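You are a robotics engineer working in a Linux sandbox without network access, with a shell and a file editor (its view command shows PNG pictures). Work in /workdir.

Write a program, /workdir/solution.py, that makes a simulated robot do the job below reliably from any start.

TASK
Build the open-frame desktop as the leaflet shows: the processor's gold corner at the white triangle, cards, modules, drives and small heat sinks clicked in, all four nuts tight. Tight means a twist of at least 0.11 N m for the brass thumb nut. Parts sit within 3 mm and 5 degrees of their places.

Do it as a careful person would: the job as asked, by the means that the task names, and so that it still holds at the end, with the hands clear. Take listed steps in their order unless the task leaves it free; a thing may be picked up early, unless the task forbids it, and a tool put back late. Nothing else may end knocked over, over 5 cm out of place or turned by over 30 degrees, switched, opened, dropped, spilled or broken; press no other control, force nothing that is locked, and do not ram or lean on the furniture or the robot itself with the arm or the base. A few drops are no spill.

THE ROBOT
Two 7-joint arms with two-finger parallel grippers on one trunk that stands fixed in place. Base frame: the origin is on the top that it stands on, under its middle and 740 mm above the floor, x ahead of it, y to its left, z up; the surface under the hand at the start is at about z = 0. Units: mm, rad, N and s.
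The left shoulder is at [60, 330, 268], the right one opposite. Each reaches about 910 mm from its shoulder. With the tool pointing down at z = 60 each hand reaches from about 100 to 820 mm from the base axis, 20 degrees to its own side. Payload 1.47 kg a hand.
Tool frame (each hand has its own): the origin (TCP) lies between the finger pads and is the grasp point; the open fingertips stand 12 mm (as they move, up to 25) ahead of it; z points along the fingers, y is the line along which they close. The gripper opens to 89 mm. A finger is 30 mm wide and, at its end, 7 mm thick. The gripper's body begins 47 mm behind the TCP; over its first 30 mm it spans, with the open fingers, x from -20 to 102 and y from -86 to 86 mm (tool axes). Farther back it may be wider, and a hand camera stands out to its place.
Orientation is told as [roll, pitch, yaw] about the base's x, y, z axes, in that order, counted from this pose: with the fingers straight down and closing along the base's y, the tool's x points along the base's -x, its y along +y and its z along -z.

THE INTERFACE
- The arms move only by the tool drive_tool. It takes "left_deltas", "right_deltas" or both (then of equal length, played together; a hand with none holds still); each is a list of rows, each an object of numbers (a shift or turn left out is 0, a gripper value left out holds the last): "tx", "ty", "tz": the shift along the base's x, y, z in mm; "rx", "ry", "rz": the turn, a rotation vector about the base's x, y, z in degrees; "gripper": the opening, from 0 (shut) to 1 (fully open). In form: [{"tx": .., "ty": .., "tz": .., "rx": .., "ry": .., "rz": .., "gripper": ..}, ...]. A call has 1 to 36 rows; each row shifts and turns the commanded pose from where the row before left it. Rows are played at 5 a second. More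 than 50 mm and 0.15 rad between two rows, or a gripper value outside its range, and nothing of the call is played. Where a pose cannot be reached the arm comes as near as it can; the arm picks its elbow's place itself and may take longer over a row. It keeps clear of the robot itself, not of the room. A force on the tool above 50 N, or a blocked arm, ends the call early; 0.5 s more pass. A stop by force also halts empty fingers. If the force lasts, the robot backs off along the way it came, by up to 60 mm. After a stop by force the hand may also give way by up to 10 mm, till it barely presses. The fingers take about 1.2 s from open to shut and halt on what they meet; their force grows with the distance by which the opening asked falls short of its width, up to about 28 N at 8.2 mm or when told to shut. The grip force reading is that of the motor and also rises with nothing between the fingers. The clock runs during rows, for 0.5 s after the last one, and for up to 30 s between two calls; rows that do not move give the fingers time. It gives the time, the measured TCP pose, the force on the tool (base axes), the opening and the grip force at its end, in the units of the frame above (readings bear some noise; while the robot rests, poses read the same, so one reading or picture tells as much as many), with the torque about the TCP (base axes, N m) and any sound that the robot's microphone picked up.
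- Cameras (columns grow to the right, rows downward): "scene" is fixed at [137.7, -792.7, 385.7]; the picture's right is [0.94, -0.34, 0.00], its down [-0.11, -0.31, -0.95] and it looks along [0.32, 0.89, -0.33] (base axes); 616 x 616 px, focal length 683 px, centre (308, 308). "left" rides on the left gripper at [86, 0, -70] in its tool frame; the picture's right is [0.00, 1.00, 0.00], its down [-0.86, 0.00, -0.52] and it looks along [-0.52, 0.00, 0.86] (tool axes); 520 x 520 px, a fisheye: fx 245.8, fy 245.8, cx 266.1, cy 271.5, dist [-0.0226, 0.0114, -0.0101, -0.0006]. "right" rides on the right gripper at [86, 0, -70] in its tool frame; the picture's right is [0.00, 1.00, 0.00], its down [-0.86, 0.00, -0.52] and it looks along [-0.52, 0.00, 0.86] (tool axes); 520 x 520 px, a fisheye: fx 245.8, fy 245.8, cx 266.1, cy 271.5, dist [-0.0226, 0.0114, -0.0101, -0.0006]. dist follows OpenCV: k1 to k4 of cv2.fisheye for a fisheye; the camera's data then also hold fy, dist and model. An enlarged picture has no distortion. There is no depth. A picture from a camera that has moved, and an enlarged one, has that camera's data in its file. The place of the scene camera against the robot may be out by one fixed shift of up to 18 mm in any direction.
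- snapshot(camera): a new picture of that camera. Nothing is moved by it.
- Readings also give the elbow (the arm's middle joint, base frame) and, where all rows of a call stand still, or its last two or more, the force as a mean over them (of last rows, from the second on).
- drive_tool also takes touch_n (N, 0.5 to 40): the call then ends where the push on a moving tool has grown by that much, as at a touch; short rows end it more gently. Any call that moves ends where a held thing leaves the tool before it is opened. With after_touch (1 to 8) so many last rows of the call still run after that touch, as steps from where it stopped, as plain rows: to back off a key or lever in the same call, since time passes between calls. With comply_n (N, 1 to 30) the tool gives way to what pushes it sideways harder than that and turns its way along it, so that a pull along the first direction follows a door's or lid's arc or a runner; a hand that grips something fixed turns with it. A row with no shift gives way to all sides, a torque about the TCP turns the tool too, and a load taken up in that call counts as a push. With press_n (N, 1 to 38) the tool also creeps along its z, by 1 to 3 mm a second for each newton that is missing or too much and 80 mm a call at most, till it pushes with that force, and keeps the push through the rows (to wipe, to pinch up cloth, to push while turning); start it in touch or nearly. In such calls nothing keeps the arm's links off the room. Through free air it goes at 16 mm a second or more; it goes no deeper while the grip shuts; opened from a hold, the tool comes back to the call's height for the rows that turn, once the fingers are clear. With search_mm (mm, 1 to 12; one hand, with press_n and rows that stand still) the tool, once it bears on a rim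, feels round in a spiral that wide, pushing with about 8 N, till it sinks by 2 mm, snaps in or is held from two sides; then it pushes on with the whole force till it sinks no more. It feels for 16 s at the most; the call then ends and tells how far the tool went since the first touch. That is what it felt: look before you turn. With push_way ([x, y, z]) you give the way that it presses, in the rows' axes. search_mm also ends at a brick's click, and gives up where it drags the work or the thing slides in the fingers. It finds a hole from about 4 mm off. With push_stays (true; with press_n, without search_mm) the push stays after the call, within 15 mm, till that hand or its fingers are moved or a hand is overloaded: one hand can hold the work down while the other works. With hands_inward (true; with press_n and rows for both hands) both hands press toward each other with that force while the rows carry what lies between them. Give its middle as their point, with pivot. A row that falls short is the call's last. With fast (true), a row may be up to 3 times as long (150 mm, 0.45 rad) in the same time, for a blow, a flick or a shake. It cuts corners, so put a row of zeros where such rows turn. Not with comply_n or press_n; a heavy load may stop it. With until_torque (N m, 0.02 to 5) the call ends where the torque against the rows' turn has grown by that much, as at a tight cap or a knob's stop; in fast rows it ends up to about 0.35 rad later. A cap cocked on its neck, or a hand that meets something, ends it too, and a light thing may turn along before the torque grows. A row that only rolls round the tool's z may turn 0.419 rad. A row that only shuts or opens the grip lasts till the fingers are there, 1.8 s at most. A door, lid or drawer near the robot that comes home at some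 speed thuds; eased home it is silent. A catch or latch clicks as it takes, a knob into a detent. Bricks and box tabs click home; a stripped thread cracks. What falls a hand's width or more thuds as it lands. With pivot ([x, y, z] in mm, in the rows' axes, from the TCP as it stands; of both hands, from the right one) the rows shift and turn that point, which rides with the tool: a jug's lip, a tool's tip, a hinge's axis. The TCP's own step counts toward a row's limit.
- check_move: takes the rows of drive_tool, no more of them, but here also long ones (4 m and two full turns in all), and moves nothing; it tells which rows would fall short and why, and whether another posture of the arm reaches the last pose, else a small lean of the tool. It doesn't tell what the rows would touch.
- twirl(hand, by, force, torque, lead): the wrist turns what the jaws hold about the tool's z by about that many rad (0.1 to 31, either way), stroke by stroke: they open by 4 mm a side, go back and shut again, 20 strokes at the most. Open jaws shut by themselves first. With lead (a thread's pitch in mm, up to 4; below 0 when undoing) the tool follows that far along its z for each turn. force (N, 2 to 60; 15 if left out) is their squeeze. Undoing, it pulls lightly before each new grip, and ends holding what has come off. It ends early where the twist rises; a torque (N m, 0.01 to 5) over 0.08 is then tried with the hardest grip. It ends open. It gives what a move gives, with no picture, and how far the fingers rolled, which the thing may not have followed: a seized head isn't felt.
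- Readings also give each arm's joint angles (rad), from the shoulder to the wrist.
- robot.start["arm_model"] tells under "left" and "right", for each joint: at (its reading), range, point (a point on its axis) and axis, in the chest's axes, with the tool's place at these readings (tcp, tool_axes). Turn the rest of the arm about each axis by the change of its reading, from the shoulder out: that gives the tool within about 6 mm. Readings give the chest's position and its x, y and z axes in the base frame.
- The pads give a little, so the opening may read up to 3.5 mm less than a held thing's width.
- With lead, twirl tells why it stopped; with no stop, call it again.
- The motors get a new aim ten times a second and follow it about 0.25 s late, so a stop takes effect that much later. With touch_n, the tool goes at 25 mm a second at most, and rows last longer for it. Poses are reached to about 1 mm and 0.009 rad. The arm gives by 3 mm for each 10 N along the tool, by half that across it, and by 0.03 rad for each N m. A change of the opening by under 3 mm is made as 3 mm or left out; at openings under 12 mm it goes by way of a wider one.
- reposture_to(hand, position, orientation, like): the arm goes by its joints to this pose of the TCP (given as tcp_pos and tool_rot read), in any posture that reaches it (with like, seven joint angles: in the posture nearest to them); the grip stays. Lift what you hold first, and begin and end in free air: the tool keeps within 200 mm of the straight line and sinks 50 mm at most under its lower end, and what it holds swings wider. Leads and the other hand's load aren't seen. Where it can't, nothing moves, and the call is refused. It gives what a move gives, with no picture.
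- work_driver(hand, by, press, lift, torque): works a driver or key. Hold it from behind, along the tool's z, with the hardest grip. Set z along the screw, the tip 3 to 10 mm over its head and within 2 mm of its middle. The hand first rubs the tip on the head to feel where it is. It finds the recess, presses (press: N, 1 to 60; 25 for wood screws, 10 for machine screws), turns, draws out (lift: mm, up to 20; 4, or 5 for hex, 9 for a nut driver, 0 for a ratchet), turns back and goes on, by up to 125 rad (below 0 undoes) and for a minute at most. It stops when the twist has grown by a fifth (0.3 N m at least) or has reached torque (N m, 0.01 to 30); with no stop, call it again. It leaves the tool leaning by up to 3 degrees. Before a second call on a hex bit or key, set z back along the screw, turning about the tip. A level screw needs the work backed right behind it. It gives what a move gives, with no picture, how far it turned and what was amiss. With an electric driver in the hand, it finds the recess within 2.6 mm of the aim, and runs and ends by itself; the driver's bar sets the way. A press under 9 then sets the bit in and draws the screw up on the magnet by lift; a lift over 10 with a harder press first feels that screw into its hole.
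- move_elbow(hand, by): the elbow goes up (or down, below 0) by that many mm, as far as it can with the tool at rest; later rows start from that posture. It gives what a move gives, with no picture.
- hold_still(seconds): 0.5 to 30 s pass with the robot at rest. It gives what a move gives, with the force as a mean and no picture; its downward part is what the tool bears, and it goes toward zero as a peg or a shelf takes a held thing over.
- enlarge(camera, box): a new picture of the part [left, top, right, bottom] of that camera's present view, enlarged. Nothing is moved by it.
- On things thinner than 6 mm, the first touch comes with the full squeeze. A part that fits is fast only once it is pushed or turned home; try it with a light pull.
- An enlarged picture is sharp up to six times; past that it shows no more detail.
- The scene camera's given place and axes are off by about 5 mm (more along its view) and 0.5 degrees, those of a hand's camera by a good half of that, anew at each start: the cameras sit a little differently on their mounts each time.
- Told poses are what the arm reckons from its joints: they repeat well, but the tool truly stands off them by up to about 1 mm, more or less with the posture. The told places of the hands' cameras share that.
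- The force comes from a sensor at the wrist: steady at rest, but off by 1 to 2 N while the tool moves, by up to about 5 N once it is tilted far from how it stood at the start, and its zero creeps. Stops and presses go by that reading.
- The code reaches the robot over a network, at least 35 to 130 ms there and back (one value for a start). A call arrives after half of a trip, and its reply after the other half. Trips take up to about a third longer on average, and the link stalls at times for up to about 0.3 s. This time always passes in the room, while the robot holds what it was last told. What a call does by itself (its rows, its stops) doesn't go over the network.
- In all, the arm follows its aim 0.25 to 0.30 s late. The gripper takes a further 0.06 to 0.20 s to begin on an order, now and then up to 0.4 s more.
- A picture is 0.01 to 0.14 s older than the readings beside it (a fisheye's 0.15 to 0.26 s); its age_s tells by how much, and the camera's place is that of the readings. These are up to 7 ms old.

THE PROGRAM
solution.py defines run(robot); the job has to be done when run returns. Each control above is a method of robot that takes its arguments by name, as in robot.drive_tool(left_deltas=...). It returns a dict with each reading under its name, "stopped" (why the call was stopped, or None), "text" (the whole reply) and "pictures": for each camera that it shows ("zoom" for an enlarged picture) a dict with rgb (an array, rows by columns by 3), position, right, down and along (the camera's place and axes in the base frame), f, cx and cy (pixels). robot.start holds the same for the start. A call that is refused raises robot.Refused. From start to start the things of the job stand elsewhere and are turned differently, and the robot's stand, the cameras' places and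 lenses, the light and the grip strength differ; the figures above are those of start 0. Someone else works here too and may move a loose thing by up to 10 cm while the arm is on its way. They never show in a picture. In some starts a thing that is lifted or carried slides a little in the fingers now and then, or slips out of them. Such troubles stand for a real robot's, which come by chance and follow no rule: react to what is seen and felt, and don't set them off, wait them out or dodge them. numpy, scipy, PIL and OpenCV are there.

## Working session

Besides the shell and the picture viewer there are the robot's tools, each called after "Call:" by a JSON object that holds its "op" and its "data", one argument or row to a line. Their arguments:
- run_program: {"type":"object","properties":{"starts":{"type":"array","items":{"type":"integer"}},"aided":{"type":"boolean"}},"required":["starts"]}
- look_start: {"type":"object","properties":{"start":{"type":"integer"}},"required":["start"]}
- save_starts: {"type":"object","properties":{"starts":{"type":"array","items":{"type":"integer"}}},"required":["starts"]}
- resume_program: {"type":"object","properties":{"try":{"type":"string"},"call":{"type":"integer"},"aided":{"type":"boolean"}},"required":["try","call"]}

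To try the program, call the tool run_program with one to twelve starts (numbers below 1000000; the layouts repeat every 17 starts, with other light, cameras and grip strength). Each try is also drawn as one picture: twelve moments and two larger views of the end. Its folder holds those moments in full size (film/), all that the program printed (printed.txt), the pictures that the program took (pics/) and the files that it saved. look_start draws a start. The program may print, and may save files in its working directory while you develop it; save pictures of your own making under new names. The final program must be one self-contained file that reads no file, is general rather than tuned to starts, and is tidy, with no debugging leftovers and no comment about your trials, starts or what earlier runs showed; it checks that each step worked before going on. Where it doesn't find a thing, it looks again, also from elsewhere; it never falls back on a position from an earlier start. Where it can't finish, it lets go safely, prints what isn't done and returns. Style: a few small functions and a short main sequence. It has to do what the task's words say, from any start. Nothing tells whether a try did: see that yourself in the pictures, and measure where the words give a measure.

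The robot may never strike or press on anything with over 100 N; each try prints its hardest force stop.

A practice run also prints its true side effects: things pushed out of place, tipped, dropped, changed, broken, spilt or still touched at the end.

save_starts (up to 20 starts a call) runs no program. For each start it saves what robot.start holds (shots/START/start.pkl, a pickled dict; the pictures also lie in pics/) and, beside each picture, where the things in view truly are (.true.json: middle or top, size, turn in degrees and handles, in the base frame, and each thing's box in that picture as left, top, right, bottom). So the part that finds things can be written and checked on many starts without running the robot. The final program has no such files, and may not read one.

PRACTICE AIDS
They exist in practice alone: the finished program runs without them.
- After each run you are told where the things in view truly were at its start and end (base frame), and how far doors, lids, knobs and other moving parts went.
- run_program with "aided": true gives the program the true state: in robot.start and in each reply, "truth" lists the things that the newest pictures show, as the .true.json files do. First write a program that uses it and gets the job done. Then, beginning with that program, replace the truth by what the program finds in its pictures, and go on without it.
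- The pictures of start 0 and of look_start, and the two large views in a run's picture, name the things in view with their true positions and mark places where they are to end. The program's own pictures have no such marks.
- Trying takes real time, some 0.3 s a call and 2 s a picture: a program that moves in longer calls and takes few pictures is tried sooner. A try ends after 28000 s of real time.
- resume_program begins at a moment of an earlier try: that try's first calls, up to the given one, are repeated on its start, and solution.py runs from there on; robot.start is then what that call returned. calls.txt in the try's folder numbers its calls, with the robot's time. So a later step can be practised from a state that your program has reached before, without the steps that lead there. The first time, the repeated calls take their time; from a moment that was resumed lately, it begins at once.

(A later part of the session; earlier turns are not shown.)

```bash
cd /workdir && cat src/g_parts.py src/j_plan.py src/h_bench.py
```

```text
class Thing:
    """Something on the table. It may rest on, or be held by, a base that it moves with."""

    def __init__(self, name, solids, body=None):
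        self.name, self.shape, self.body = name, Shape(solids), bounds(solids) if body is None else body
        self.base = self.local = self.first_place = None
        self.strayed = False  # it may have tumbled
        self.tried = []  # where it has been looked or reached for in vain

    def put(self, place, base=None):
        self.base, self.local = base, place if base is None else inv(base.place) @ place

    @property
    def place(self):
        return self.local if self.base is None else self.base.place @ self.local

    @property
    def sight(self):
        return self.shape, self.place

    @property
    def middle(self):
        return placed(self.place, self.shape.middle)

    def outline(self, margin=0.0):
        """The corners of a box round the thing."""
        return placed(self.place, np.array(list(itertools.product(*zip(self.shape.low - margin, self.shape.high + margin)))))


UPRIGHT = np.eye(4)
ON_EITHER_FACE = [pose(turn=side * np.pi / 2 * Y) for side in (1, -1)]
ON_A_FACE = ON_EITHER_FACE[:1]
ON_ITS_SIDE = [pose(turn=np.pi / 2 * X)]
TUMBLED = [UPRIGHT] + ON_EITHER_FACE + [pose(turn=quarters * np.pi / 2 * X) for quarters in (1, 2, 3)]
SLACK = 4.0  # how far each open finger stands off what it is to grip


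@dataclass
class Grips:
    """Ways to hold a part: the tool's poses in the part's axes, the widths between the fingers, and how poor each is."""
    tools: np.ndarray
    widths: np.ndarray
    costs: np.ndarray

    def __getitem__(self, which):
        return Grips(self.tools[which], self.widths[which], self.costs[which])

    def clearance(self, place, scene, slack=SLACK, spare=0.0):
        gaps = np.zeros(len(self.widths))
        for width in np.unique(self.widths):
            same = self.widths == width
            gaps[same] = hand_boxes(width + 2 * spare, slack).at(place @ self.tools[same]).clearance(scene, 5)
        return gaps


def grips_on(pinch, middle):
    """The tool's pose, the width and the cost of many grips on two opposite faces."""
    axis, low, high = pinch[0], np.array(pinch[1::2]), np.array(pinch[2::2])
    (closing, u, v), size, centre = np.roll(np.eye(3), -axis, 0), high - low, (low + high) / 2
    shares, overhang = np.linspace(-0.5, 0.5, 21), max(0, abs(centre - middle)[axis] - 40)
    face = (shares[:, None, None] * u + shares[:, None] * v).reshape(-1, 3) * size
    for angle, offset in itertools.product(np.arange(0, 360, 15) * DEG, np.arange(-7, 8) * (8 if size @ (u + v) > 45 else 4)):
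        z = np.cos(angle) * u + np.sin(angle) * v
        x = np.cross(closing, z)
        under = face[np.abs(face @ x - offset) < 15]
        for depth in (3, 6, 8, 11, 15, 22, 30) if len(under) > 40 else ():
            tip = (under @ z).min() + depth
            touched = under[under @ z < tip]
            spread = np.sqrt(touched.var(0).sum()) + 0.1
            lever = np.linalg.norm(np.cross(centre + touched.mean(0) - middle, closing))
            cost = (8 + lever) / (6 * spread) + 2 / depth + abs(touched.mean(0) @ x - offset) / 15
            if cost < 3.6:
                for side in (1, -1):
                    origin = centre + offset * x + (tip - fingertip(size[axis])) * z
                    yield pose_of_axes(origin, side * x, side * closing, z), size[axis], cost + overhang / 8


class Part(Thing):
    """A thing to be built in.

    seat is its place on the frame, where it fits in so many turns about the upright and goes in by depth.
    pinches are boxes whose opposite faces the fingers may grip: the axis across them, then x0, x1, y0, y1, z0, z1.
    It may be lying in those rests, or be at home: on that rack, at that place.
    """
    spins = np.eye(4)[None]  # the turns of a round part about its axis
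    down, leeway = 2.5, 3.0  # how high over its seat the hand may leave it, and how far from there it may then seem to lie

    def __init__(self, name, solids, seat, turns, depth, pinches, lying=(), home=None, clicks=True):
        super().__init__(name, solids)
        self.seat, self.equals = pose(seat), (self.spins[:, None] @ turns_about(Z, turns)).reshape(-1, 4, 4)
        self.depth, self.pinches, self.lying, self.home, self.clicks = depth, pinches, list(lying), home, clicks
        self.stretch = 0.003 + 0.5 / self.shape.radius
        self.done, self.mishaps = False, collections.Counter()

    def put(self, place, base=None):
        super().put(place, base)
        if base is None and self.home and self.is_near(self.holder, 4, 0.1):
            super().put(raised(place, self.home[1][2] - place[2, 3]), self.home[0])

    def is_near(self, place, shift, turn):
        """Tells whether the part is within a shift and a turn of a place."""
        step = step_between(place @ pose(self.shape.middle), self.place @ pose(self.shape.middle))
        return np.linalg.norm(step[:3]) < shift and np.linalg.norm(step[3:]) < turn

    def shun(self, arm, grip):
        """Makes a grip that did not work, those like it and the arm that tried it less welcome."""
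        self.grips.costs += np.abs(self.grips.tools - grip.tools[0])[:, :3, :3].max((1, 2)) < 0.3
        self.mishaps[arm] += 1

    def hidden_by(self, arm):
        """Tells whether too little of the part shows between the fingers to measure it there."""
        return False

    @property
    def seats(self):
        return self.seat @ self.equals

    @property
    def entered(self):
        """The height above its seat under which the part is surely past the rim."""
        return max(1.5, self.depth / 3)

    @property
    def topples(self):
        """Whether its foot is too thin to stand on."""
        return np.ptp(self.shape.corners[self.shape.corners[:, 2] < 1, 0]) < 2

    @property
    def holder(self):
        return self.home[0].place @ pose(self.home[1])

    @cached_property
    def rests(self):
        """The different ways up in which the part may come to lie."""
        rests = []
        for rest in TUMBLED:
            if all((turned(self.equals, rest[2, :3]) @ known[2, :3]).max() < 0.99 for known in rests):
                rests.append(rest)
        return rests

    @cached_property
    def lookalikes(self):
        """The turns about the middle of its bulk after which the part fills about the same room, but is not the same."""
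        bulk = max(massive(self.shape.solids), key=lambda rings: np.ptp(rings, axis=(0, 1)).prod())
        size, middle, turns = self.shape.high - self.shape.low, bulk.mean((0, 1)), [np.eye(4)]
        for turn in pose(turn=Rotation.create_group("O").as_rotvec()):
            same = any(np.allclose(turn[:3, :3], (known @ equal)[:3, :3], atol=0.01) for known in turns for equal in self.equals)
            if np.allclose(np.abs(turned(turn, size)), size, atol=1) and not same:
                turns.append(turn)
        return [pose(middle) @ turn @ pose(-middle) for turn in turns[1:]]

    @cached_property
    def grips(self):
        found = []
        for pinch in self.pinches:
            grips = Grips(*map(np.array, zip(*grips_on(pinch, self.shape.skin[0].mean(0)))))
            grips = grips[grips.clearance(np.eye(4), self.body, spare=0.6) > 0.2]
            is_round = self.spins[-1, pinch[0], pinch[0]] < 0.99
            found += [(spin @ grips.tools, grips.widths, grips.costs) for spin in self.spins[:6 if is_round else 1]]
        return Grips(*map(np.concatenate, zip(*found)))

    def marked(self, place, view):
        """The place, turned so that the part's mark lies on the one in the view."""
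        return place


class Processor(Part):
    """The fingertips land on the socket's rim before it is down, so it drops the last bit."""
    entered, down, leeway = 4.5, 4.5, 2.2

    def marked(self, place, view):
        places = place @ turns_about(Z, 4)
        spots = view.pixels(placed(places, ring((-9.6, -9.6, 4.8), 1.8)))
        gold = likeness(view.colours(spots), GOLD).mean(1) * (placed(inv(place), view.camera[:3, 3])[2] > 20)
        return places[np.argmax(gold + [0.1, 0, 0, 0])]


class Nut(Part):
    entered, spins, width, pitch, stroke = 7.5, turns_about(Z, 12), 17.6, 0.7, 150 * DEG
    turned = 0.0  # how far it has gone onto its stud
    snug = False  # it is to be drawn tight, and not only run down to just above the fan


class Coin(Part):
    """It clicks in only with its own top up, which no picture tells. In its holder it has rolled against the slot's end."""
    spins = pose(10 * Z) @ turns_about(X, 12) @ pose(-10 * Z)

    def put(self, place, base=None):
        shift = placed(inv(self.holder) @ place, self.shape.middle) - self.shape.middle
        super().put(self.holder @ pose(shift) if base is None and np.linalg.norm(shift) < 4 else place, base)

    def hidden_by(self, arm):
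        return arm.gap < 10

    @property
    def seats(self):
        return super().seats[:None if self.strayed else 2]

    @property
    def holder(self):
        return super().holder @ pose(10 * Z, 6 * DEG * X) @ pose(-10 * Z)


class Rack(Thing):
    """A rack, which is known by the coloured parts that stand in it."""

    def __init__(self, name, solids, stock):
        super().__init__(name, solids)
        stock = [solid for solids, holder in stock for solid in moved(solids, pose(holder))]
        self.stock, self.stocked = Shape(stock), Shape(solids + stock)


def slot(name, height=BOARD + 4):
    return (*SLOTS[name][1:3], height)


def across(axes, x, y, z0, z1):
    return [("xyz".index(axis), -x, x, -y, y, z0, z1) for axis in axes]


BRACKET_PINCHES = [(2, -2.7, 15.2, 76, 83, 10, 72), (1, -2.7, 15.2, 82, 83, 62, 72)]


def leaflet_steps(parts_rack, card_rack):
    """The parts, step by step as the leaflet has them."""
    return [
        [Processor("processor", PROCESSOR, (*SOCKET, BOARD + 5), 1, 4,
                   across("xy", 15.4, 15.4, 1.2, 4.7) + across("xy", 18.6, 18.6, 0, 1.2) + across("z", 15.4, 15.4, 0, 4.7),
                   home=(parts_rack, (0, 0, 18)), clicks=False)],
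        [Part("chipset heat sink", CHIPSET_SINK, slot("chipset", BOARD + 2), 4, 3, across("xyz", 17, 17, 0, 14)),
         Part("regulator heat sink", REGULATOR_SINK, slot("regulator", BOARD + 2), 2, 3, across("xyz", 28, 8, 0, 22), ON_ITS_SIDE)],
        [Part("processor cooler", COOLER, (*SOCKET, BOARD + 10), 2, 50, across("xyz", 30, 30, 0, 26), clicks=False)],
        [Part("cooler fan", FAN, (*SOCKET, BOARD + 36), 4, 24, across("xyz", 30, 30, 0, 15), clicks=False)],
        [Nut("thumb nut", NUT, (*(SOCKET + stud), BOARD + 51), 1, 9,
             across("x", 8.8, 1, 5, 11) + across("x", 4.5, 1, -0.4, 2.6) + across("z", 7, 7, 0, 11), clicks=False) for stud in STUDS],
        [Part("memory stick", MEMORY, slot(name), 2, 3, [(0, -3.3, 3.3, -66, 66, 8, 36), (2, -0.7, 0.7, -66, 66, 0, 36)],
              ON_A_FACE, (card_rack, holder)) for name, holder in MEMORY_HOLDERS.items()],
        [Part("power module", POWER, slot("power"), 2, 6,
              [(0, -6.5, 6.5, -22, 22, 16, 39.5), (1, -0.8, 0.8, -26, 26, 12, 42), (1, -5, 5, -25.5, 25.5, 0, 12),
               (2, -5, 5, -26, 26, 0, 42)], ON_A_FACE, (parts_rack, (55, 70, 8))),
         Part("flash module", FLASH, slot("flash"), 2, 3.5, across("xy", 3.1, 11.4, 8, 44) + across("z", 3.1, 10, 0, 44), ON_A_FACE, (parts_rack, (10, 75, 8))),
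         Coin("coin cell", COIN, slot("coin"), 2, 6, across("x", 1.6, 7, 3, 17) + across("y", 2.4, 10, 9, 11),
              ON_A_FACE, (parts_rack, (-35, 74, 8)))],
        [Part("network card", NETWORK, slot("network"), 1, 6,
              [(0, -0.8, 0.8, -30, 60, 10, 62), (0, -0.8, 9.8, 0, 24, 24, 48), (1, 0.8, 9.8, 0, 24, 24, 48),
               (2, 0.8, 9.8, 0, 24, 24, 48), (2, -0.8, 0.8, 20, 80, 10, 62), (2, -0.8, 0.8, -15, 15, 0, 62),
               (1, -0.8, 0.8, -17, 17, 0, 10), (2, 0.8, 14, 60.5, 82, 18, 56), (1, 0.8, 14, 60.5, 83, 18, 56),
               *BRACKET_PINCHES], ON_EITHER_FACE, (card_rack, (-101.3, -11.2, 8))),
         Part("graphics card", GRAPHICS, slot("graphics"), 1, 6,
              [(0, -0.8, 14.6, -62, 70, 12, 60), (2, -0.8, 0.8, -40, 40, 0, 62), (2, 0.8, 14.6, -62, 70, 12.3, 60),
               (2, -0.8, 0.8, 44, 80, 10, 62), *BRACKET_PINCHES], ON_EITHER_FACE, (card_rack, (-54.3, -10, 8)))],
        [Part(colour + " disk drive", drive(colour), (*BAYS[colour], 18), 2, 20.5,
              [(1, -35, 35, -5.8, 5.8, 60, 106), (0, -34.8, 34.8, -5, 5, 20, 106)], ON_ITS_SIDE, (parts_rack, holder))
         for colour, holder in DRIVE_HOLDERS.items()]]
# ---------------------------------------------------------------- choosing grips

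APPROACH = 65.0  # how far short of a grip the hand stops to look
LIFT = 60.0
HOVER = 40.0  # how far above its seat's mouth a part stops
HANDOVER = 3.0  # the cost of passing a part to the other hand


def kinds_of(tools, costs):
    """The usable grips from the cheapest on, the cheapest one of each way of turning the hand, and each grip's way."""
    order = np.argsort(costs)[:np.isfinite(costs).sum()]
    _, firsts, kinds = np.unique(tools[order, :3, :3].round(2) + 0, axis=0, return_index=True, return_inverse=True)
    return order, order[firsts], kinds.ravel()


def usable(bench, arm, part, grips, place, stops_of, most_lean):
    """The cost of each grip with the part at a place, infinite where the arm cannot use it, and the postures to arrive in."""
    scene, tools = bench.scene(arm, part, parked=True), place @ grips.tools
    lean = np.arccos(np.clip(-tools[:, 2, 2], -1, 1))
    upright, gaps, joints = (lean < most_lean) & np.isfinite(grips.costs), np.zeros(len(tools)), np.zeros((len(tools), 7))
    made = grips.costs == 0  # a grip that the hand already has is kept if it nearly fits
    gaps[upright] = grips[upright].clearance(place, scene + arm.links[:2]) + 1.5 * made[upright]
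    costs = np.where(gaps > 0.8, grips.costs + 1.5 / np.maximum(gaps, 0.8) + 3 * (lean / most_lean) ** 1.5, np.inf)
    order, firsts, kinds = kinds_of(tools, costs)
    if len(order):
        postures, found = arm.postures(stops_of(tools[firsts]), hand_boxes(30), scene, 5)
        costs[order] += np.where(found, strain(postures) + part.mishaps[arm] / 2, np.inf)[kinds]
        joints[order] = postures[kinds]
    return Grips(grips.tools, grips.widths, costs), joints


def at_pick(bench, arm, part, grips):
    return usable(bench, arm, part, grips, part.place, lambda tools: [backed(tools, APPROACH), tools, raised(tools, LIFT)], 80 * DEG)


def at_seat(bench, arm, part, grips):
    """The cost of setting the part in with each grip, the best of its seats for that, and the postures to arrive in."""
    def stops(tools):
        return [raised(tools, part.depth + HOVER), tools, backed(tools, APPROACH)]

    options = [usable(bench, arm, part, grips, bench.frame.place @ seat, stops, 50 * DEG) for seat in part.seats]
    costs, joints = np.array([option.costs for option, _ in options]), np.array([joints for _, joints in options])
    costs += np.linalg.norm(placed(inv(part.seat) @ part.seats[:, None] @ grips.tools, 15 * Z)[..., :2], axis=-1) / 30
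    best = costs.argmin(0)
    return costs.min(0), part.seats[best], joints[best, np.arange(len(best))]


def handed_on(part, grips):
    """The part's grips with the cost of taking it over from one of the given grips, and from which."""
    firsts = kinds_of(grips.tools, grips.costs)[1]
    givers = firsts[np.argsort(grips.costs[firsts] + RNG.random(len(firsts)))[:30]]
    costs = np.full((len(givers), len(part.grips.costs)), np.inf)
    for row, giver in zip(costs, givers):
        apart = part.grips.tools[:, :3, 2] @ grips.tools[giver, :3, 2] < 0.3
        gaps = part.grips[apart].clearance(np.eye(4), hand_boxes(grips.widths[giver], SLACK).at(grips.tools[giver]))
        row[apart] = np.where(gaps > 2, grips.costs[giver] + HANDOVER + 4 / np.maximum(gaps, 2), np.inf)
    return Grips(part.grips.tools, part.grips.widths, part.grips.costs + costs.min(0)), givers[costs.argmin(0)]


def choose(bench, part, options):
    """From pairs of an arm and its possible grips: the best arm, and the grips by which the part goes from hand to hand."""
    best, least = None, np.inf
    stages = [(arm, [grips], []) for arm, grips in options]
    for first, layers, links in stages:
        if np.isfinite(layers[-1].costs).any():
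            costs = at_seat(bench, first.other if len(links) % 2 else first, part, layers[-1])[0]
            if costs.min() < least:
                chain = [np.argmin(costs + 0.1 * RNG.random(len(costs)))]
                for link in links[::-1]:
                    chain.insert(0, link[chain[0]])
                best, least = (first, [layer[[k]] for layer, k in zip(layers, chain)]), costs.min()
            if len(links) < 2 and layers[-1].costs.min() + HANDOVER + 2 < least:
                takers, link = handed_on(part, layers[-1])
                stages.append((first, layers + [takers], links + [link]))
    if best is None:
        raise Trouble(f"no grip gets the {part.name} into its place")
    return best


def hemmed_in(arm, joints, other_joints):
    """For pairs of postures, whether the other arm stands in this one's straight way to where it parks."""
    steps = joints + np.linspace(0.2, 1, 10)[:, None, None] ** 2 * (PARKED - joints)
    return arm.boxes(steps).clearance(arm.other.boxes(other_joints)).min(0) < 15


def meeting(bench, giver, part, grip):
    """Postures of both arms in which the giver shows the part, and the other hand stands ready for the grip."""
    taker, count = giver.other, 3000
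    places = pose(RNG.uniform((220, -150, 130), (450, 200, 320), (count, 3)), Rotation.random(count, RNG).as_rotvec())
    gives, takes = places @ inv(part.local), places @ grip.tools[0]
    natural = sum(tools[:, :3, 2] @ unit(np.array([100, -arm.foot[1], -400])) for arm, tools in ((giver, gives), (taker, takes)))
    chosen = np.argsort(-natural)[:120]
    gives, takes, scene = gives[chosen], takes[chosen], bench.scene(giver, parked=True)
    give_joints, given = giver.postures([gives, backed(gives, APPROACH)], giver.hand(), scene, 20)
    take_joints, taken = taker.postures([backed(takes, APPROACH), takes], hand_boxes(grip.widths[0], SLACK),
                                        bench.scene(taker, part, parked=True), 20)
    closed = taker.solve(takes, take_joints, rounds=8)[0]
    room = np.minimum(giver.boxes(give_joints).clearance(taker.link_boxes(closed)),
                      giver.link_boxes(give_joints).clearance(taker.boxes(closed)))
    fitting = np.flatnonzero(given & taken & (room > 15))
    if not len(fitting):
        raise Trouble(f"the hands cannot meet at the {part.name}")
    give_joints, take_joints, closed = give_joints[fitting], take_joints[fitting], closed[fitting]
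    opened = giver.solve(backed(gives[fitting], APPROACH), give_joints, rounds=8)[0]
    costs = strain(give_joints) + strain(take_joints) + places[chosen[fitting], 2, 3] / 200
    costs += 2 * hemmed_in(giver, opened, closed) + hemmed_in(taker, take_joints, give_joints)
    return give_joints[costs.argmin()], take_joints[costs.argmin()]
# ---------------------------------------------------------------- the bench

class Bench:
    """The two arms, the room and the things in it."""

    def __init__(self, robot):
        self.arms = left, right = Arm(robot, "left"), Arm(robot, "right")
        left.other, right.other = right, left
        self.frame, self.leaflet = Thing("frame", FRAME, FRAME_BODY), Thing("leaflet", LEAFLET, LEAFLET_BODY)
        self.racks = (Rack("parts rack", PARTS_RACK, [(drive(colour), holder) for colour, holder in DRIVE_HOLDERS.items()]),
                      Rack("card rack", CARD_RACK, [(MEMORY, holder) for holder in MEMORY_HOLDERS.values()]))
        self.steps = leaflet_steps(*self.racks)
        self.parts = [part for step in self.steps for part in step]
        self.fan, self.frame_with_fan = self.steps[3][0], Thing("frame", FRAME + FAN_ON_STUDS)
        self.first_views = []
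        self.set_walls(680, table_edge([left.first_view], 1, 420) - 8)
        self.unknown = Boxes.of([(150, 900, -900, 900, 0, 115), (500, 900, -300, 500, 0, 270), (-200, 150, -900, 900, 0, 60)])

    def set_walls(self, back, left):
        self.back, self.left = back, left
        self.room = Boxes.of(TRUNK + [(-400, 1000, -900, 900, -200, 0), (back, 1000, -900, 900, 0, 1200),
                                      (-400, 1000, left, 1000, 0, 1200), (-400, 1000, left - 25, left, 260, 1200)])
        self.walls = Shape([box("grey", back, 1200, -1200, 1200, -1, 800), box("grey", -1200, 1200, left, 1200, -1, 800),
                            box("grey", -1200, -40, -1200, 1200, -1, 0), rod("grey", 0, 0, 52, 0, 150)]
                           + [rod("white", *arm.foot[:2], 66, 0, 150) for arm in self.arms]), np.eye(4)

    def found(self, *without):
        things = self.frame, self.leaflet, *self.racks, *self.parts
        return [thing for thing in things if thing.local is not None and thing not in without]

    def sights(self, *without):
        return [thing.sight for thing in self.found(*without)]

    def bodies(self, *without):
        return sum((thing.body.at(thing.place) for thing in self.found(*without)), self.room)

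    def scene(self, arm, *without, parked=False):
        """All that the arm must keep clear of, with the other arm where it is or parked."""
        return self.bodies(arm.held, *without) + self.unknown + arm.other.boxes(PARKED if parked else arm.other.joints)

    def park(self, arm):
        arm.travel(PARKED, self.scene(arm))

    def make_way(self, arm):
        """Parks the other arm, and before that this one if it stands in the other's way."""
        try:
            self.park(arm.other)
        except Trouble:
            self.park(arm)
            self.park(arm.other)

    def go(self, arm, joints):
        """Takes an arm to a posture, with the other one out of the way."""
        self.make_way(arm)
        arm.travel(joints, self.scene(arm))

    def look(self, points, distance, unlike=(), heading=None, arms=None):
        """A view of the points, by the nearest arm that can get one, with an empty hand if possible."""
        target = points.mean(0)
        for arm in arms or sorted(self.arms, key=lambda arm: (bool(arm.held), np.linalg.norm(arm.foot - target))):
            with contextlib.suppress(Trouble):
                self.go(arm, arm.viewpoint(target, distance, self.scene(arm, parked=True), unlike, heading))
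                return arm.look_at(points)
        raise Trouble(f"no camera gets a view of {np.round(target)}")

    def look_again(self, view):
        arm, joints, points = view.station
        self.go(arm, joints)
        if arm.gap < OPEN - 3:
            arm.open_to(OPEN)
        return arm.look_at(points)
```

```bash
cd /workdir && cat src/i_find.py && cat t7.py
```

```text
# ---------------------------------------------------------------- finding things

WHOLE_TABLE = np.array([330, 110]), 600
SURE = 0.24  # the quality of a fit from which on a thing counts as seen
# Where a thing is looked for, and how good the best fit so far must then be.
SEARCHES = [("there", SURE), ("there", 0.215), ("anywhere", 0.19), ("changed", 0.165)]
FALLEN_SEARCHES = [("there", SURE), ("changed", 0.33), ("changed", 0.26), ("anywhere", 0.2)]


def sweep(bench):
    """Views of the whole table."""
    views = []
    for y, x in itertools.product(np.linspace(bench.left - 110, -330, 5), (130, 320, 510)):
        with contextlib.suppress(Trouble):
            views.append(bench.look(ring((x, y, 0), 175), 400))
    return views


def follow(bench, thing, views):
    """Takes note of where the frame or a rack now stands."""
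    def fitted(guess, spread):
        return fit(thing.shape, guess, showing(views, thing.middle), np.array(spread), bench.sights(thing), finest=0.35)

    spreads = [1.5, 1.5, 0.2, 0.002, 0.002, 0.008], [20, 20, 0.2, 0.002, 0.002, 0.12]
    place, quality = refit(fitted, thing.place, *spreads)
    if quality < SURE:
        shoves = pose(ring(thing.middle, 30, 6)[:, None], np.array([[-0.25], [0], [0.25]]) * Z) @ pose(-thing.middle)
        place = refit(fitted, thing.place, *spreads, shoves.reshape(-1, 4, 4) @ thing.place)[0]
    thing.put(place)


def resweep(bench, part):
    """The first views of the whole table once more, marked with where the part may have come to."""
    views = []
    for old in bench.first_views:
        with contextlib.suppress(Trouble):
            view = bench.look_again(old)
            explained = view.covered([(other.shape, place) for other in bench.parts if other.done for place in (other.place, other.first_place)])
            view.novelty = np.maximum(view.changes_since(old) * (1 - 0.7 * explained), view.covered([(part.shape, part.first_place)]))
            views.append(view)
    if not views:
        raise Trouble("the cameras cannot get over the table")
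    return views


def views_round(bench, thing, count):
    """Close views of a thing, each from another side."""
    views = []
    for _ in range(count):
        views.append(bench.look(thing.outline(14), max(260, 190 + thing.shape.radius), views))
    return views


def find_leaflet(bench, views):
    """Tries the leaflet all along the back of the table. Gives the share of its white rim that then shows against the blue."""
    def rim(outward):
        ends = [(0, side * (212 + outward), height) for side in (1, -1) for height in np.linspace(8, 120, 10)]
        return placed(LEAFLET_SLOPE, np.array(ends + [(0, y, -outward) for y in np.linspace(-200, 200, 16)]))

    def evidence(view, places):
        inner, outer = (view.colours(view.pixels(placed(places, rim(outward)))) for outward in (-3, 5))
        bluer = np.clip((tones(outer) - tones(inner)) @ [-5, 5, 0], 0, 1)
        return view.shows(placed(places, rim(5))) * bluer * (likeness(outer, 0) * likeness(inner, WHITE)) ** 0.1

    spots, finds = np.array(list(itertools.product(range(380, 700, 4), range(-200, 500, 5), [0]))), []
    for yaw in np.arange(-6, 7, 2) * DEG:
        places = pose(spots, yaw * Z)
        shares = np.max([evidence(view, places) for view in views], 0).mean(1)
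        finds.append((places[shares.argmax()], shares.max()))
    place, share = best_of(finds)
    bench.leaflet.put(fit(bench.leaflet.shape, place, views[:2], np.array([3, 3, 0.2, 0.002, 0.002, 0.02]), finest=0.35)[0])
    return share


def search_rack(bench, rack, views, around, radius):
    """Finds the parts that a rack is known by, and tries it both ways round under them."""
    known, middle = bench.sights(rack, *bench.parts) + [bench.walls], rack.stock.middle
    stocks = Hunt(rack.stock, views, around, radius + 60, known).finds([UPRIGHT], floors=(8, 8))[:3]
    guesses = [levelled(place @ pose(middle, turn * Z) @ pose(-middle), 0) for place, _ in stocks for turn in (0, np.pi)]
    spread = np.array([3, 3, 0.05, 3e-4, 3e-4, 0.04])
    return best_of(fit(rack.stocked, guess, showing(views, placed(guess, middle)), spread, known, finest=0.35) for guess in guesses)


def search(bench, thing, views, around, radius, marked=()):
    """The most likely place of a thing near around, and its quality."""
    if isinstance(thing, Rack):
        return search_rack(bench, thing, views, around, radius)
    if not isinstance(thing, Part):
        return best_of(Hunt(thing.shape, views, around, radius).finds([UPRIGHT])[0] for _ in range(2))
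    if thing.strayed:
        return search_strayed(bench, thing, views, around, radius, marked)
    return search_part(bench, thing, views, around, radius)


def search_part(bench, part, views, around, radius):
    """Tries the places where a part should be, and then the ways in which it may stand or lie near around."""
    solid, finds = bench.bodies(part, *bench.parts), []
    hunt = Hunt(part.shape, views, around, radius, bench.sights(part, *bench.racks) + [bench.walls], [rack.sight for rack in bench.racks],
                credit=lambda places: np.clip(1.8 + part.body.at(places).clearance(solid, 0) / 5, 0.2, 1))

    def tried(place, spread):
        return fit(part.shape, place, showing(views, placed(place, part.shape.middle)), np.array(spread), hunt.others)

    if part.local is not None and radius < 50:
        finds.append(tried(part.place, [2, 2, 1, 0.03, 0.03, 0.04]))
    if part.home and np.linalg.norm(part.holder[:2, 3] - around[:2]) < 1.5 * radius:
        finds.append(refit(tried, part.holder, [1.2, 1.2, 0.4, 0.005, 0.005, 0.01], [1.2, 1.2, 0.4, 0.08, 0.08, 0.02]))
        if finds[-1][1] > SURE:
            return finds[-1]
    on_rack = part.home is not None
    finds.append(hunt.finds([UPRIGHT], [0.15 * on_rack], (0, 9 * on_rack), np.pi if on_rack else np.pi / len(part.seats))[0])
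    finds += [hunt.finds([rest], [0.3 * on_rack], (0, 9 * on_rack))[0] for rest in part.lying]
    return best_of(finds)


def search_strayed(bench, part, views, around, radius, marked=()):
    """Looks for a part that has fallen, in any position and on top of anything, where the marked views allow it."""
    def credit(places):
        middles = placed(places, part.shape.middle)
        letdowns = sum(np.linalg.norm((middles - tried)[..., :2], axis=-1) < 20 for tried in part.tried)
        fresh = np.clip(freshness(part.shape, places, marked) / 0.5, 0.15, 1) if marked else 0.55 if part.strayed else 1
        propped = np.any([np.linalg.norm(middles - placed(berth, part.shape.middle), axis=-1) < 8 for berth, _ in berths], 0)
        return fresh * (0.65 if radius > 50 else 0.92) ** letdowns * np.where(propped, 1, steadiness(part.shape, places))

    def favoured(place, spread):
        place, quality = hunt.fitted(place, spread)
        return place, 1.15 * quality

    under = bench.sights(part)
    berths = [(raised(bench.frame.place @ part.seat, 2), 2)] + ([(part.holder, 0.4)] if part.home else [])
    relief = relief_of(under, around, radius + 2 * part.shape.radius)
    hunt = Hunt(part.shape, views, around, radius, [bench.walls], under, relief, credit)
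    finds = hunt.finds(part.rests, (0.3, 1.6), (-min(part.shape.radius / 3, 20), 6))
    if part.local is not None:
        finds.append(hunt.fitted(part.place, [5, 5, 5, 0.1, 0.1, 0.1]))
    for place, height in berths:
        if np.linalg.norm(placed(place, part.shape.middle)[:2] - around[:2]) < 1.5 * radius:
            finds.append(favoured(place, [1, 1, height, 0.02, 0.02, 0.01]))
    best = best_of(finds)[0]
    finds += [hunt.fitted(best @ turn, [2, 2, 2, 0.04, 0.04, 0.04]) for turn in part.lookalikes]
    return best_of(finds + [favoured(settled(part.shape, best_of(finds)[0], relief), [1.5, 1.5, 0.4, 0.015, 0.015, 0.04])])


def locate(bench, thing):
    """Finds a thing from close by: where it was last seen, else anywhere on the table, or where that has changed."""
    best = (thing.place, 0.0), []
    for where, needed in FALLEN_SEARCHES if thing.strayed else SEARCHES:
        with contextlib.suppress(Trouble):
            marked = resweep(bench, thing) if where == "changed" and isinstance(thing, Part) else []
            thing.strayed |= bool(marked)
            if where != "there":
                views = marked or sweep(bench)
                for stand in (bench.frame, *bench.racks) if isinstance(thing, Part) else ():
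                    follow(bench, stand, views)
                thing.put(search(bench, thing, views, *WHOLE_TABLE, marked)[0])
            views = views_round(bench, thing, 2 + thing.strayed)
            best = max(best, (search(bench, thing, views, thing.middle, 22, marked), views), key=lambda found: found[0][1])
        (place, quality), views = best
        if quality > needed:
            thing.put(place)
            thing.first_place = thing.first_place if thing.strayed else place
            return views
        thing.tried += [thing.middle] * (where != "there")
    thing.put(place)
    raise Trouble(f"the {thing.name} was not found")


def calibrate(bench, arm):
    """Finds how the arm's camera sits on its mount, from views of the frame with the hand turned four ways."""
    frame = bench.frame
    middle = placed(frame.place, np.array([-45.0, 0, BOARD]))
    bearing = np.arctan2(*(middle - arm.foot)[1::-1])
    views = []
    for heading in (50, 135, 225, 310):
        with contextlib.suppress(Trouble):
            views.append(bench.look(ring(middle, 135), 280, heading=bearing + heading * DEG, arms=[arm]))
    if len(views) < 2:
        return 0.0
    place, quality = fit(frame.shape, frame.place, views, np.array([5, 5, 0.5, 0.002, 0.002, 0.02]),
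                         mount_spread=np.array([3, 3, 3, 0.005, 0.005, 0.005]))
    if quality > 0.2:
        frame.put(place)
    else:
        arm.mount[:] = np.eye(4)
    return quality


def find_parts(bench, views):
    """Finds the parts, big ones first. Doubtful ones are looked for again among the rest."""
    doubtful = {part: (None, -1) for part in sorted(bench.parts, key=lambda part: -part.shape.radius)}
    for needed in (0.32, 0.3, 0.25, -1):
        for part in list(doubtful):
            found = (search_strayed if needed < 0 else search_part)(bench, part, views, *WHOLE_TABLE)
            doubtful[part] = best_of([doubtful[part], found])
            if doubtful[part][1] > needed:
                part.first_place = doubtful.pop(part)[0]
                part.put(part.first_place)


def survey(bench):
    """Calibrates the cameras, and finds the walls and every thing."""
    views = [arm.first_view for arm in bench.arms]
    bench.frame.put(search(bench, bench.frame, views, np.array([330, 130]), 200)[0])
    for arm in bench.arms:
        if calibrate(bench, arm) < 0.2:
            locate(bench, bench.frame)
            calibrate(bench, arm)
    share = find_leaflet(bench, views)
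    bench.unknown = bench.unknown[[0, 2]]
    bench.first_views = sweep(bench)
    if share < 0.55:
        find_leaflet(bench, views + bench.first_views)
    views = list(bench.first_views)
    bench.set_walls(table_edge(views, 0, bench.leaflet.place[0, 3] + 120), table_edge(views, 1, bench.left - 40) + 6)
    for rack in bench.racks:
        rack.put(search(bench, rack, views, *WHOLE_TABLE)[0])
        views += locate(bench, rack)
    find_parts(bench, views)
    back, right = bench.back, bench.racks[0].outline()[:, 1].min()  # beyond the racks stand things that are no part of the job
    bench.unknown = Boxes.of([(back - 260, back, -900, right - 8, 0, 60), (back - 145, back, -900, right - 130, 0, 260)])
from off import *
import time,sys
def g(p,place,grip): t=place@grip.tools[0]; return 'w%.0f l%.0f'%(grip.widths[0],np.arccos(-t[2,2].clip(-1,1))/DEG)
def found(s):
    B,_=surveyed(s)
    for p,l in zip(B.parts,pickle.load(open(f'data/found{s}.pkl','rb'))): p.local=l
    back,right=B.back,B.racks[0].outline()[:,1].min(); B.unknown=Boxes.of([(back-260,back,-900,right-8,0,60),(back-145,back,-900,right-130,0,260)])
    return B
if __name__=='__main__':
  cache={}
  for s in map(int,sys.argv[2:]):
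    B=found(s); o=[]; t00=time.time()
    for p in [p for step in B.steps for p in sorted(step,key=lambda p:is_blocked(B,p))]:
        if p.name in cache: p.grips=cache[p.name]
        if p.local is not None and (sys.argv[1]=='all' or any(k in p.name for k in sys.argv[1].split(','))):
            t0=time.time(); cache[p.name]=G=p.grips; d=''
            try:
                arm,ch=choose(B,p,[(a,at_pick(B,a,p,G)[0]) for a in B.arms]); grip=ch[0]; d=arm.side[0].upper()+g(p,p.place,grip)+' c%.1f'%grip.costs[0]
                while len(ch)>1:
                    arm.held=p; p.base=arm; p.local=inv(grip.tools[0]); meeting(B,arm,p,ch[1]); arm.held=None; arm=arm.other; arm.held=p; p.base=arm; p.local=inv(ch[1].tools[0])
                    ch[1].costs[:]=0; arm,ch=choose(B,p,[(arm,ch[1])]); grip=ch[0]; d+='>'+arm.side[0].upper()+'w%.0f'%grip.widths[0]
                    if len(d)>40: break
                c,seat,_=at_seat(B,arm,p,grip); d+=' %s c%.1f'%(g(p,seat[0],grip).split()[1],c[0])
            except Trouble as e: d+='FAIL '+str(e)[:12]
            for a in B.arms: a.held=None
            o.append('%s[%s]'%(p.name.split()[-1 if 'nut' in p.name or 'cooler' in p.name else 0][:3],d))
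        p.put(B.frame.place@p.seats[0],B.frame)
    print(s,*o,'%.0fs'%(time.time()-t00),flush=True)
```

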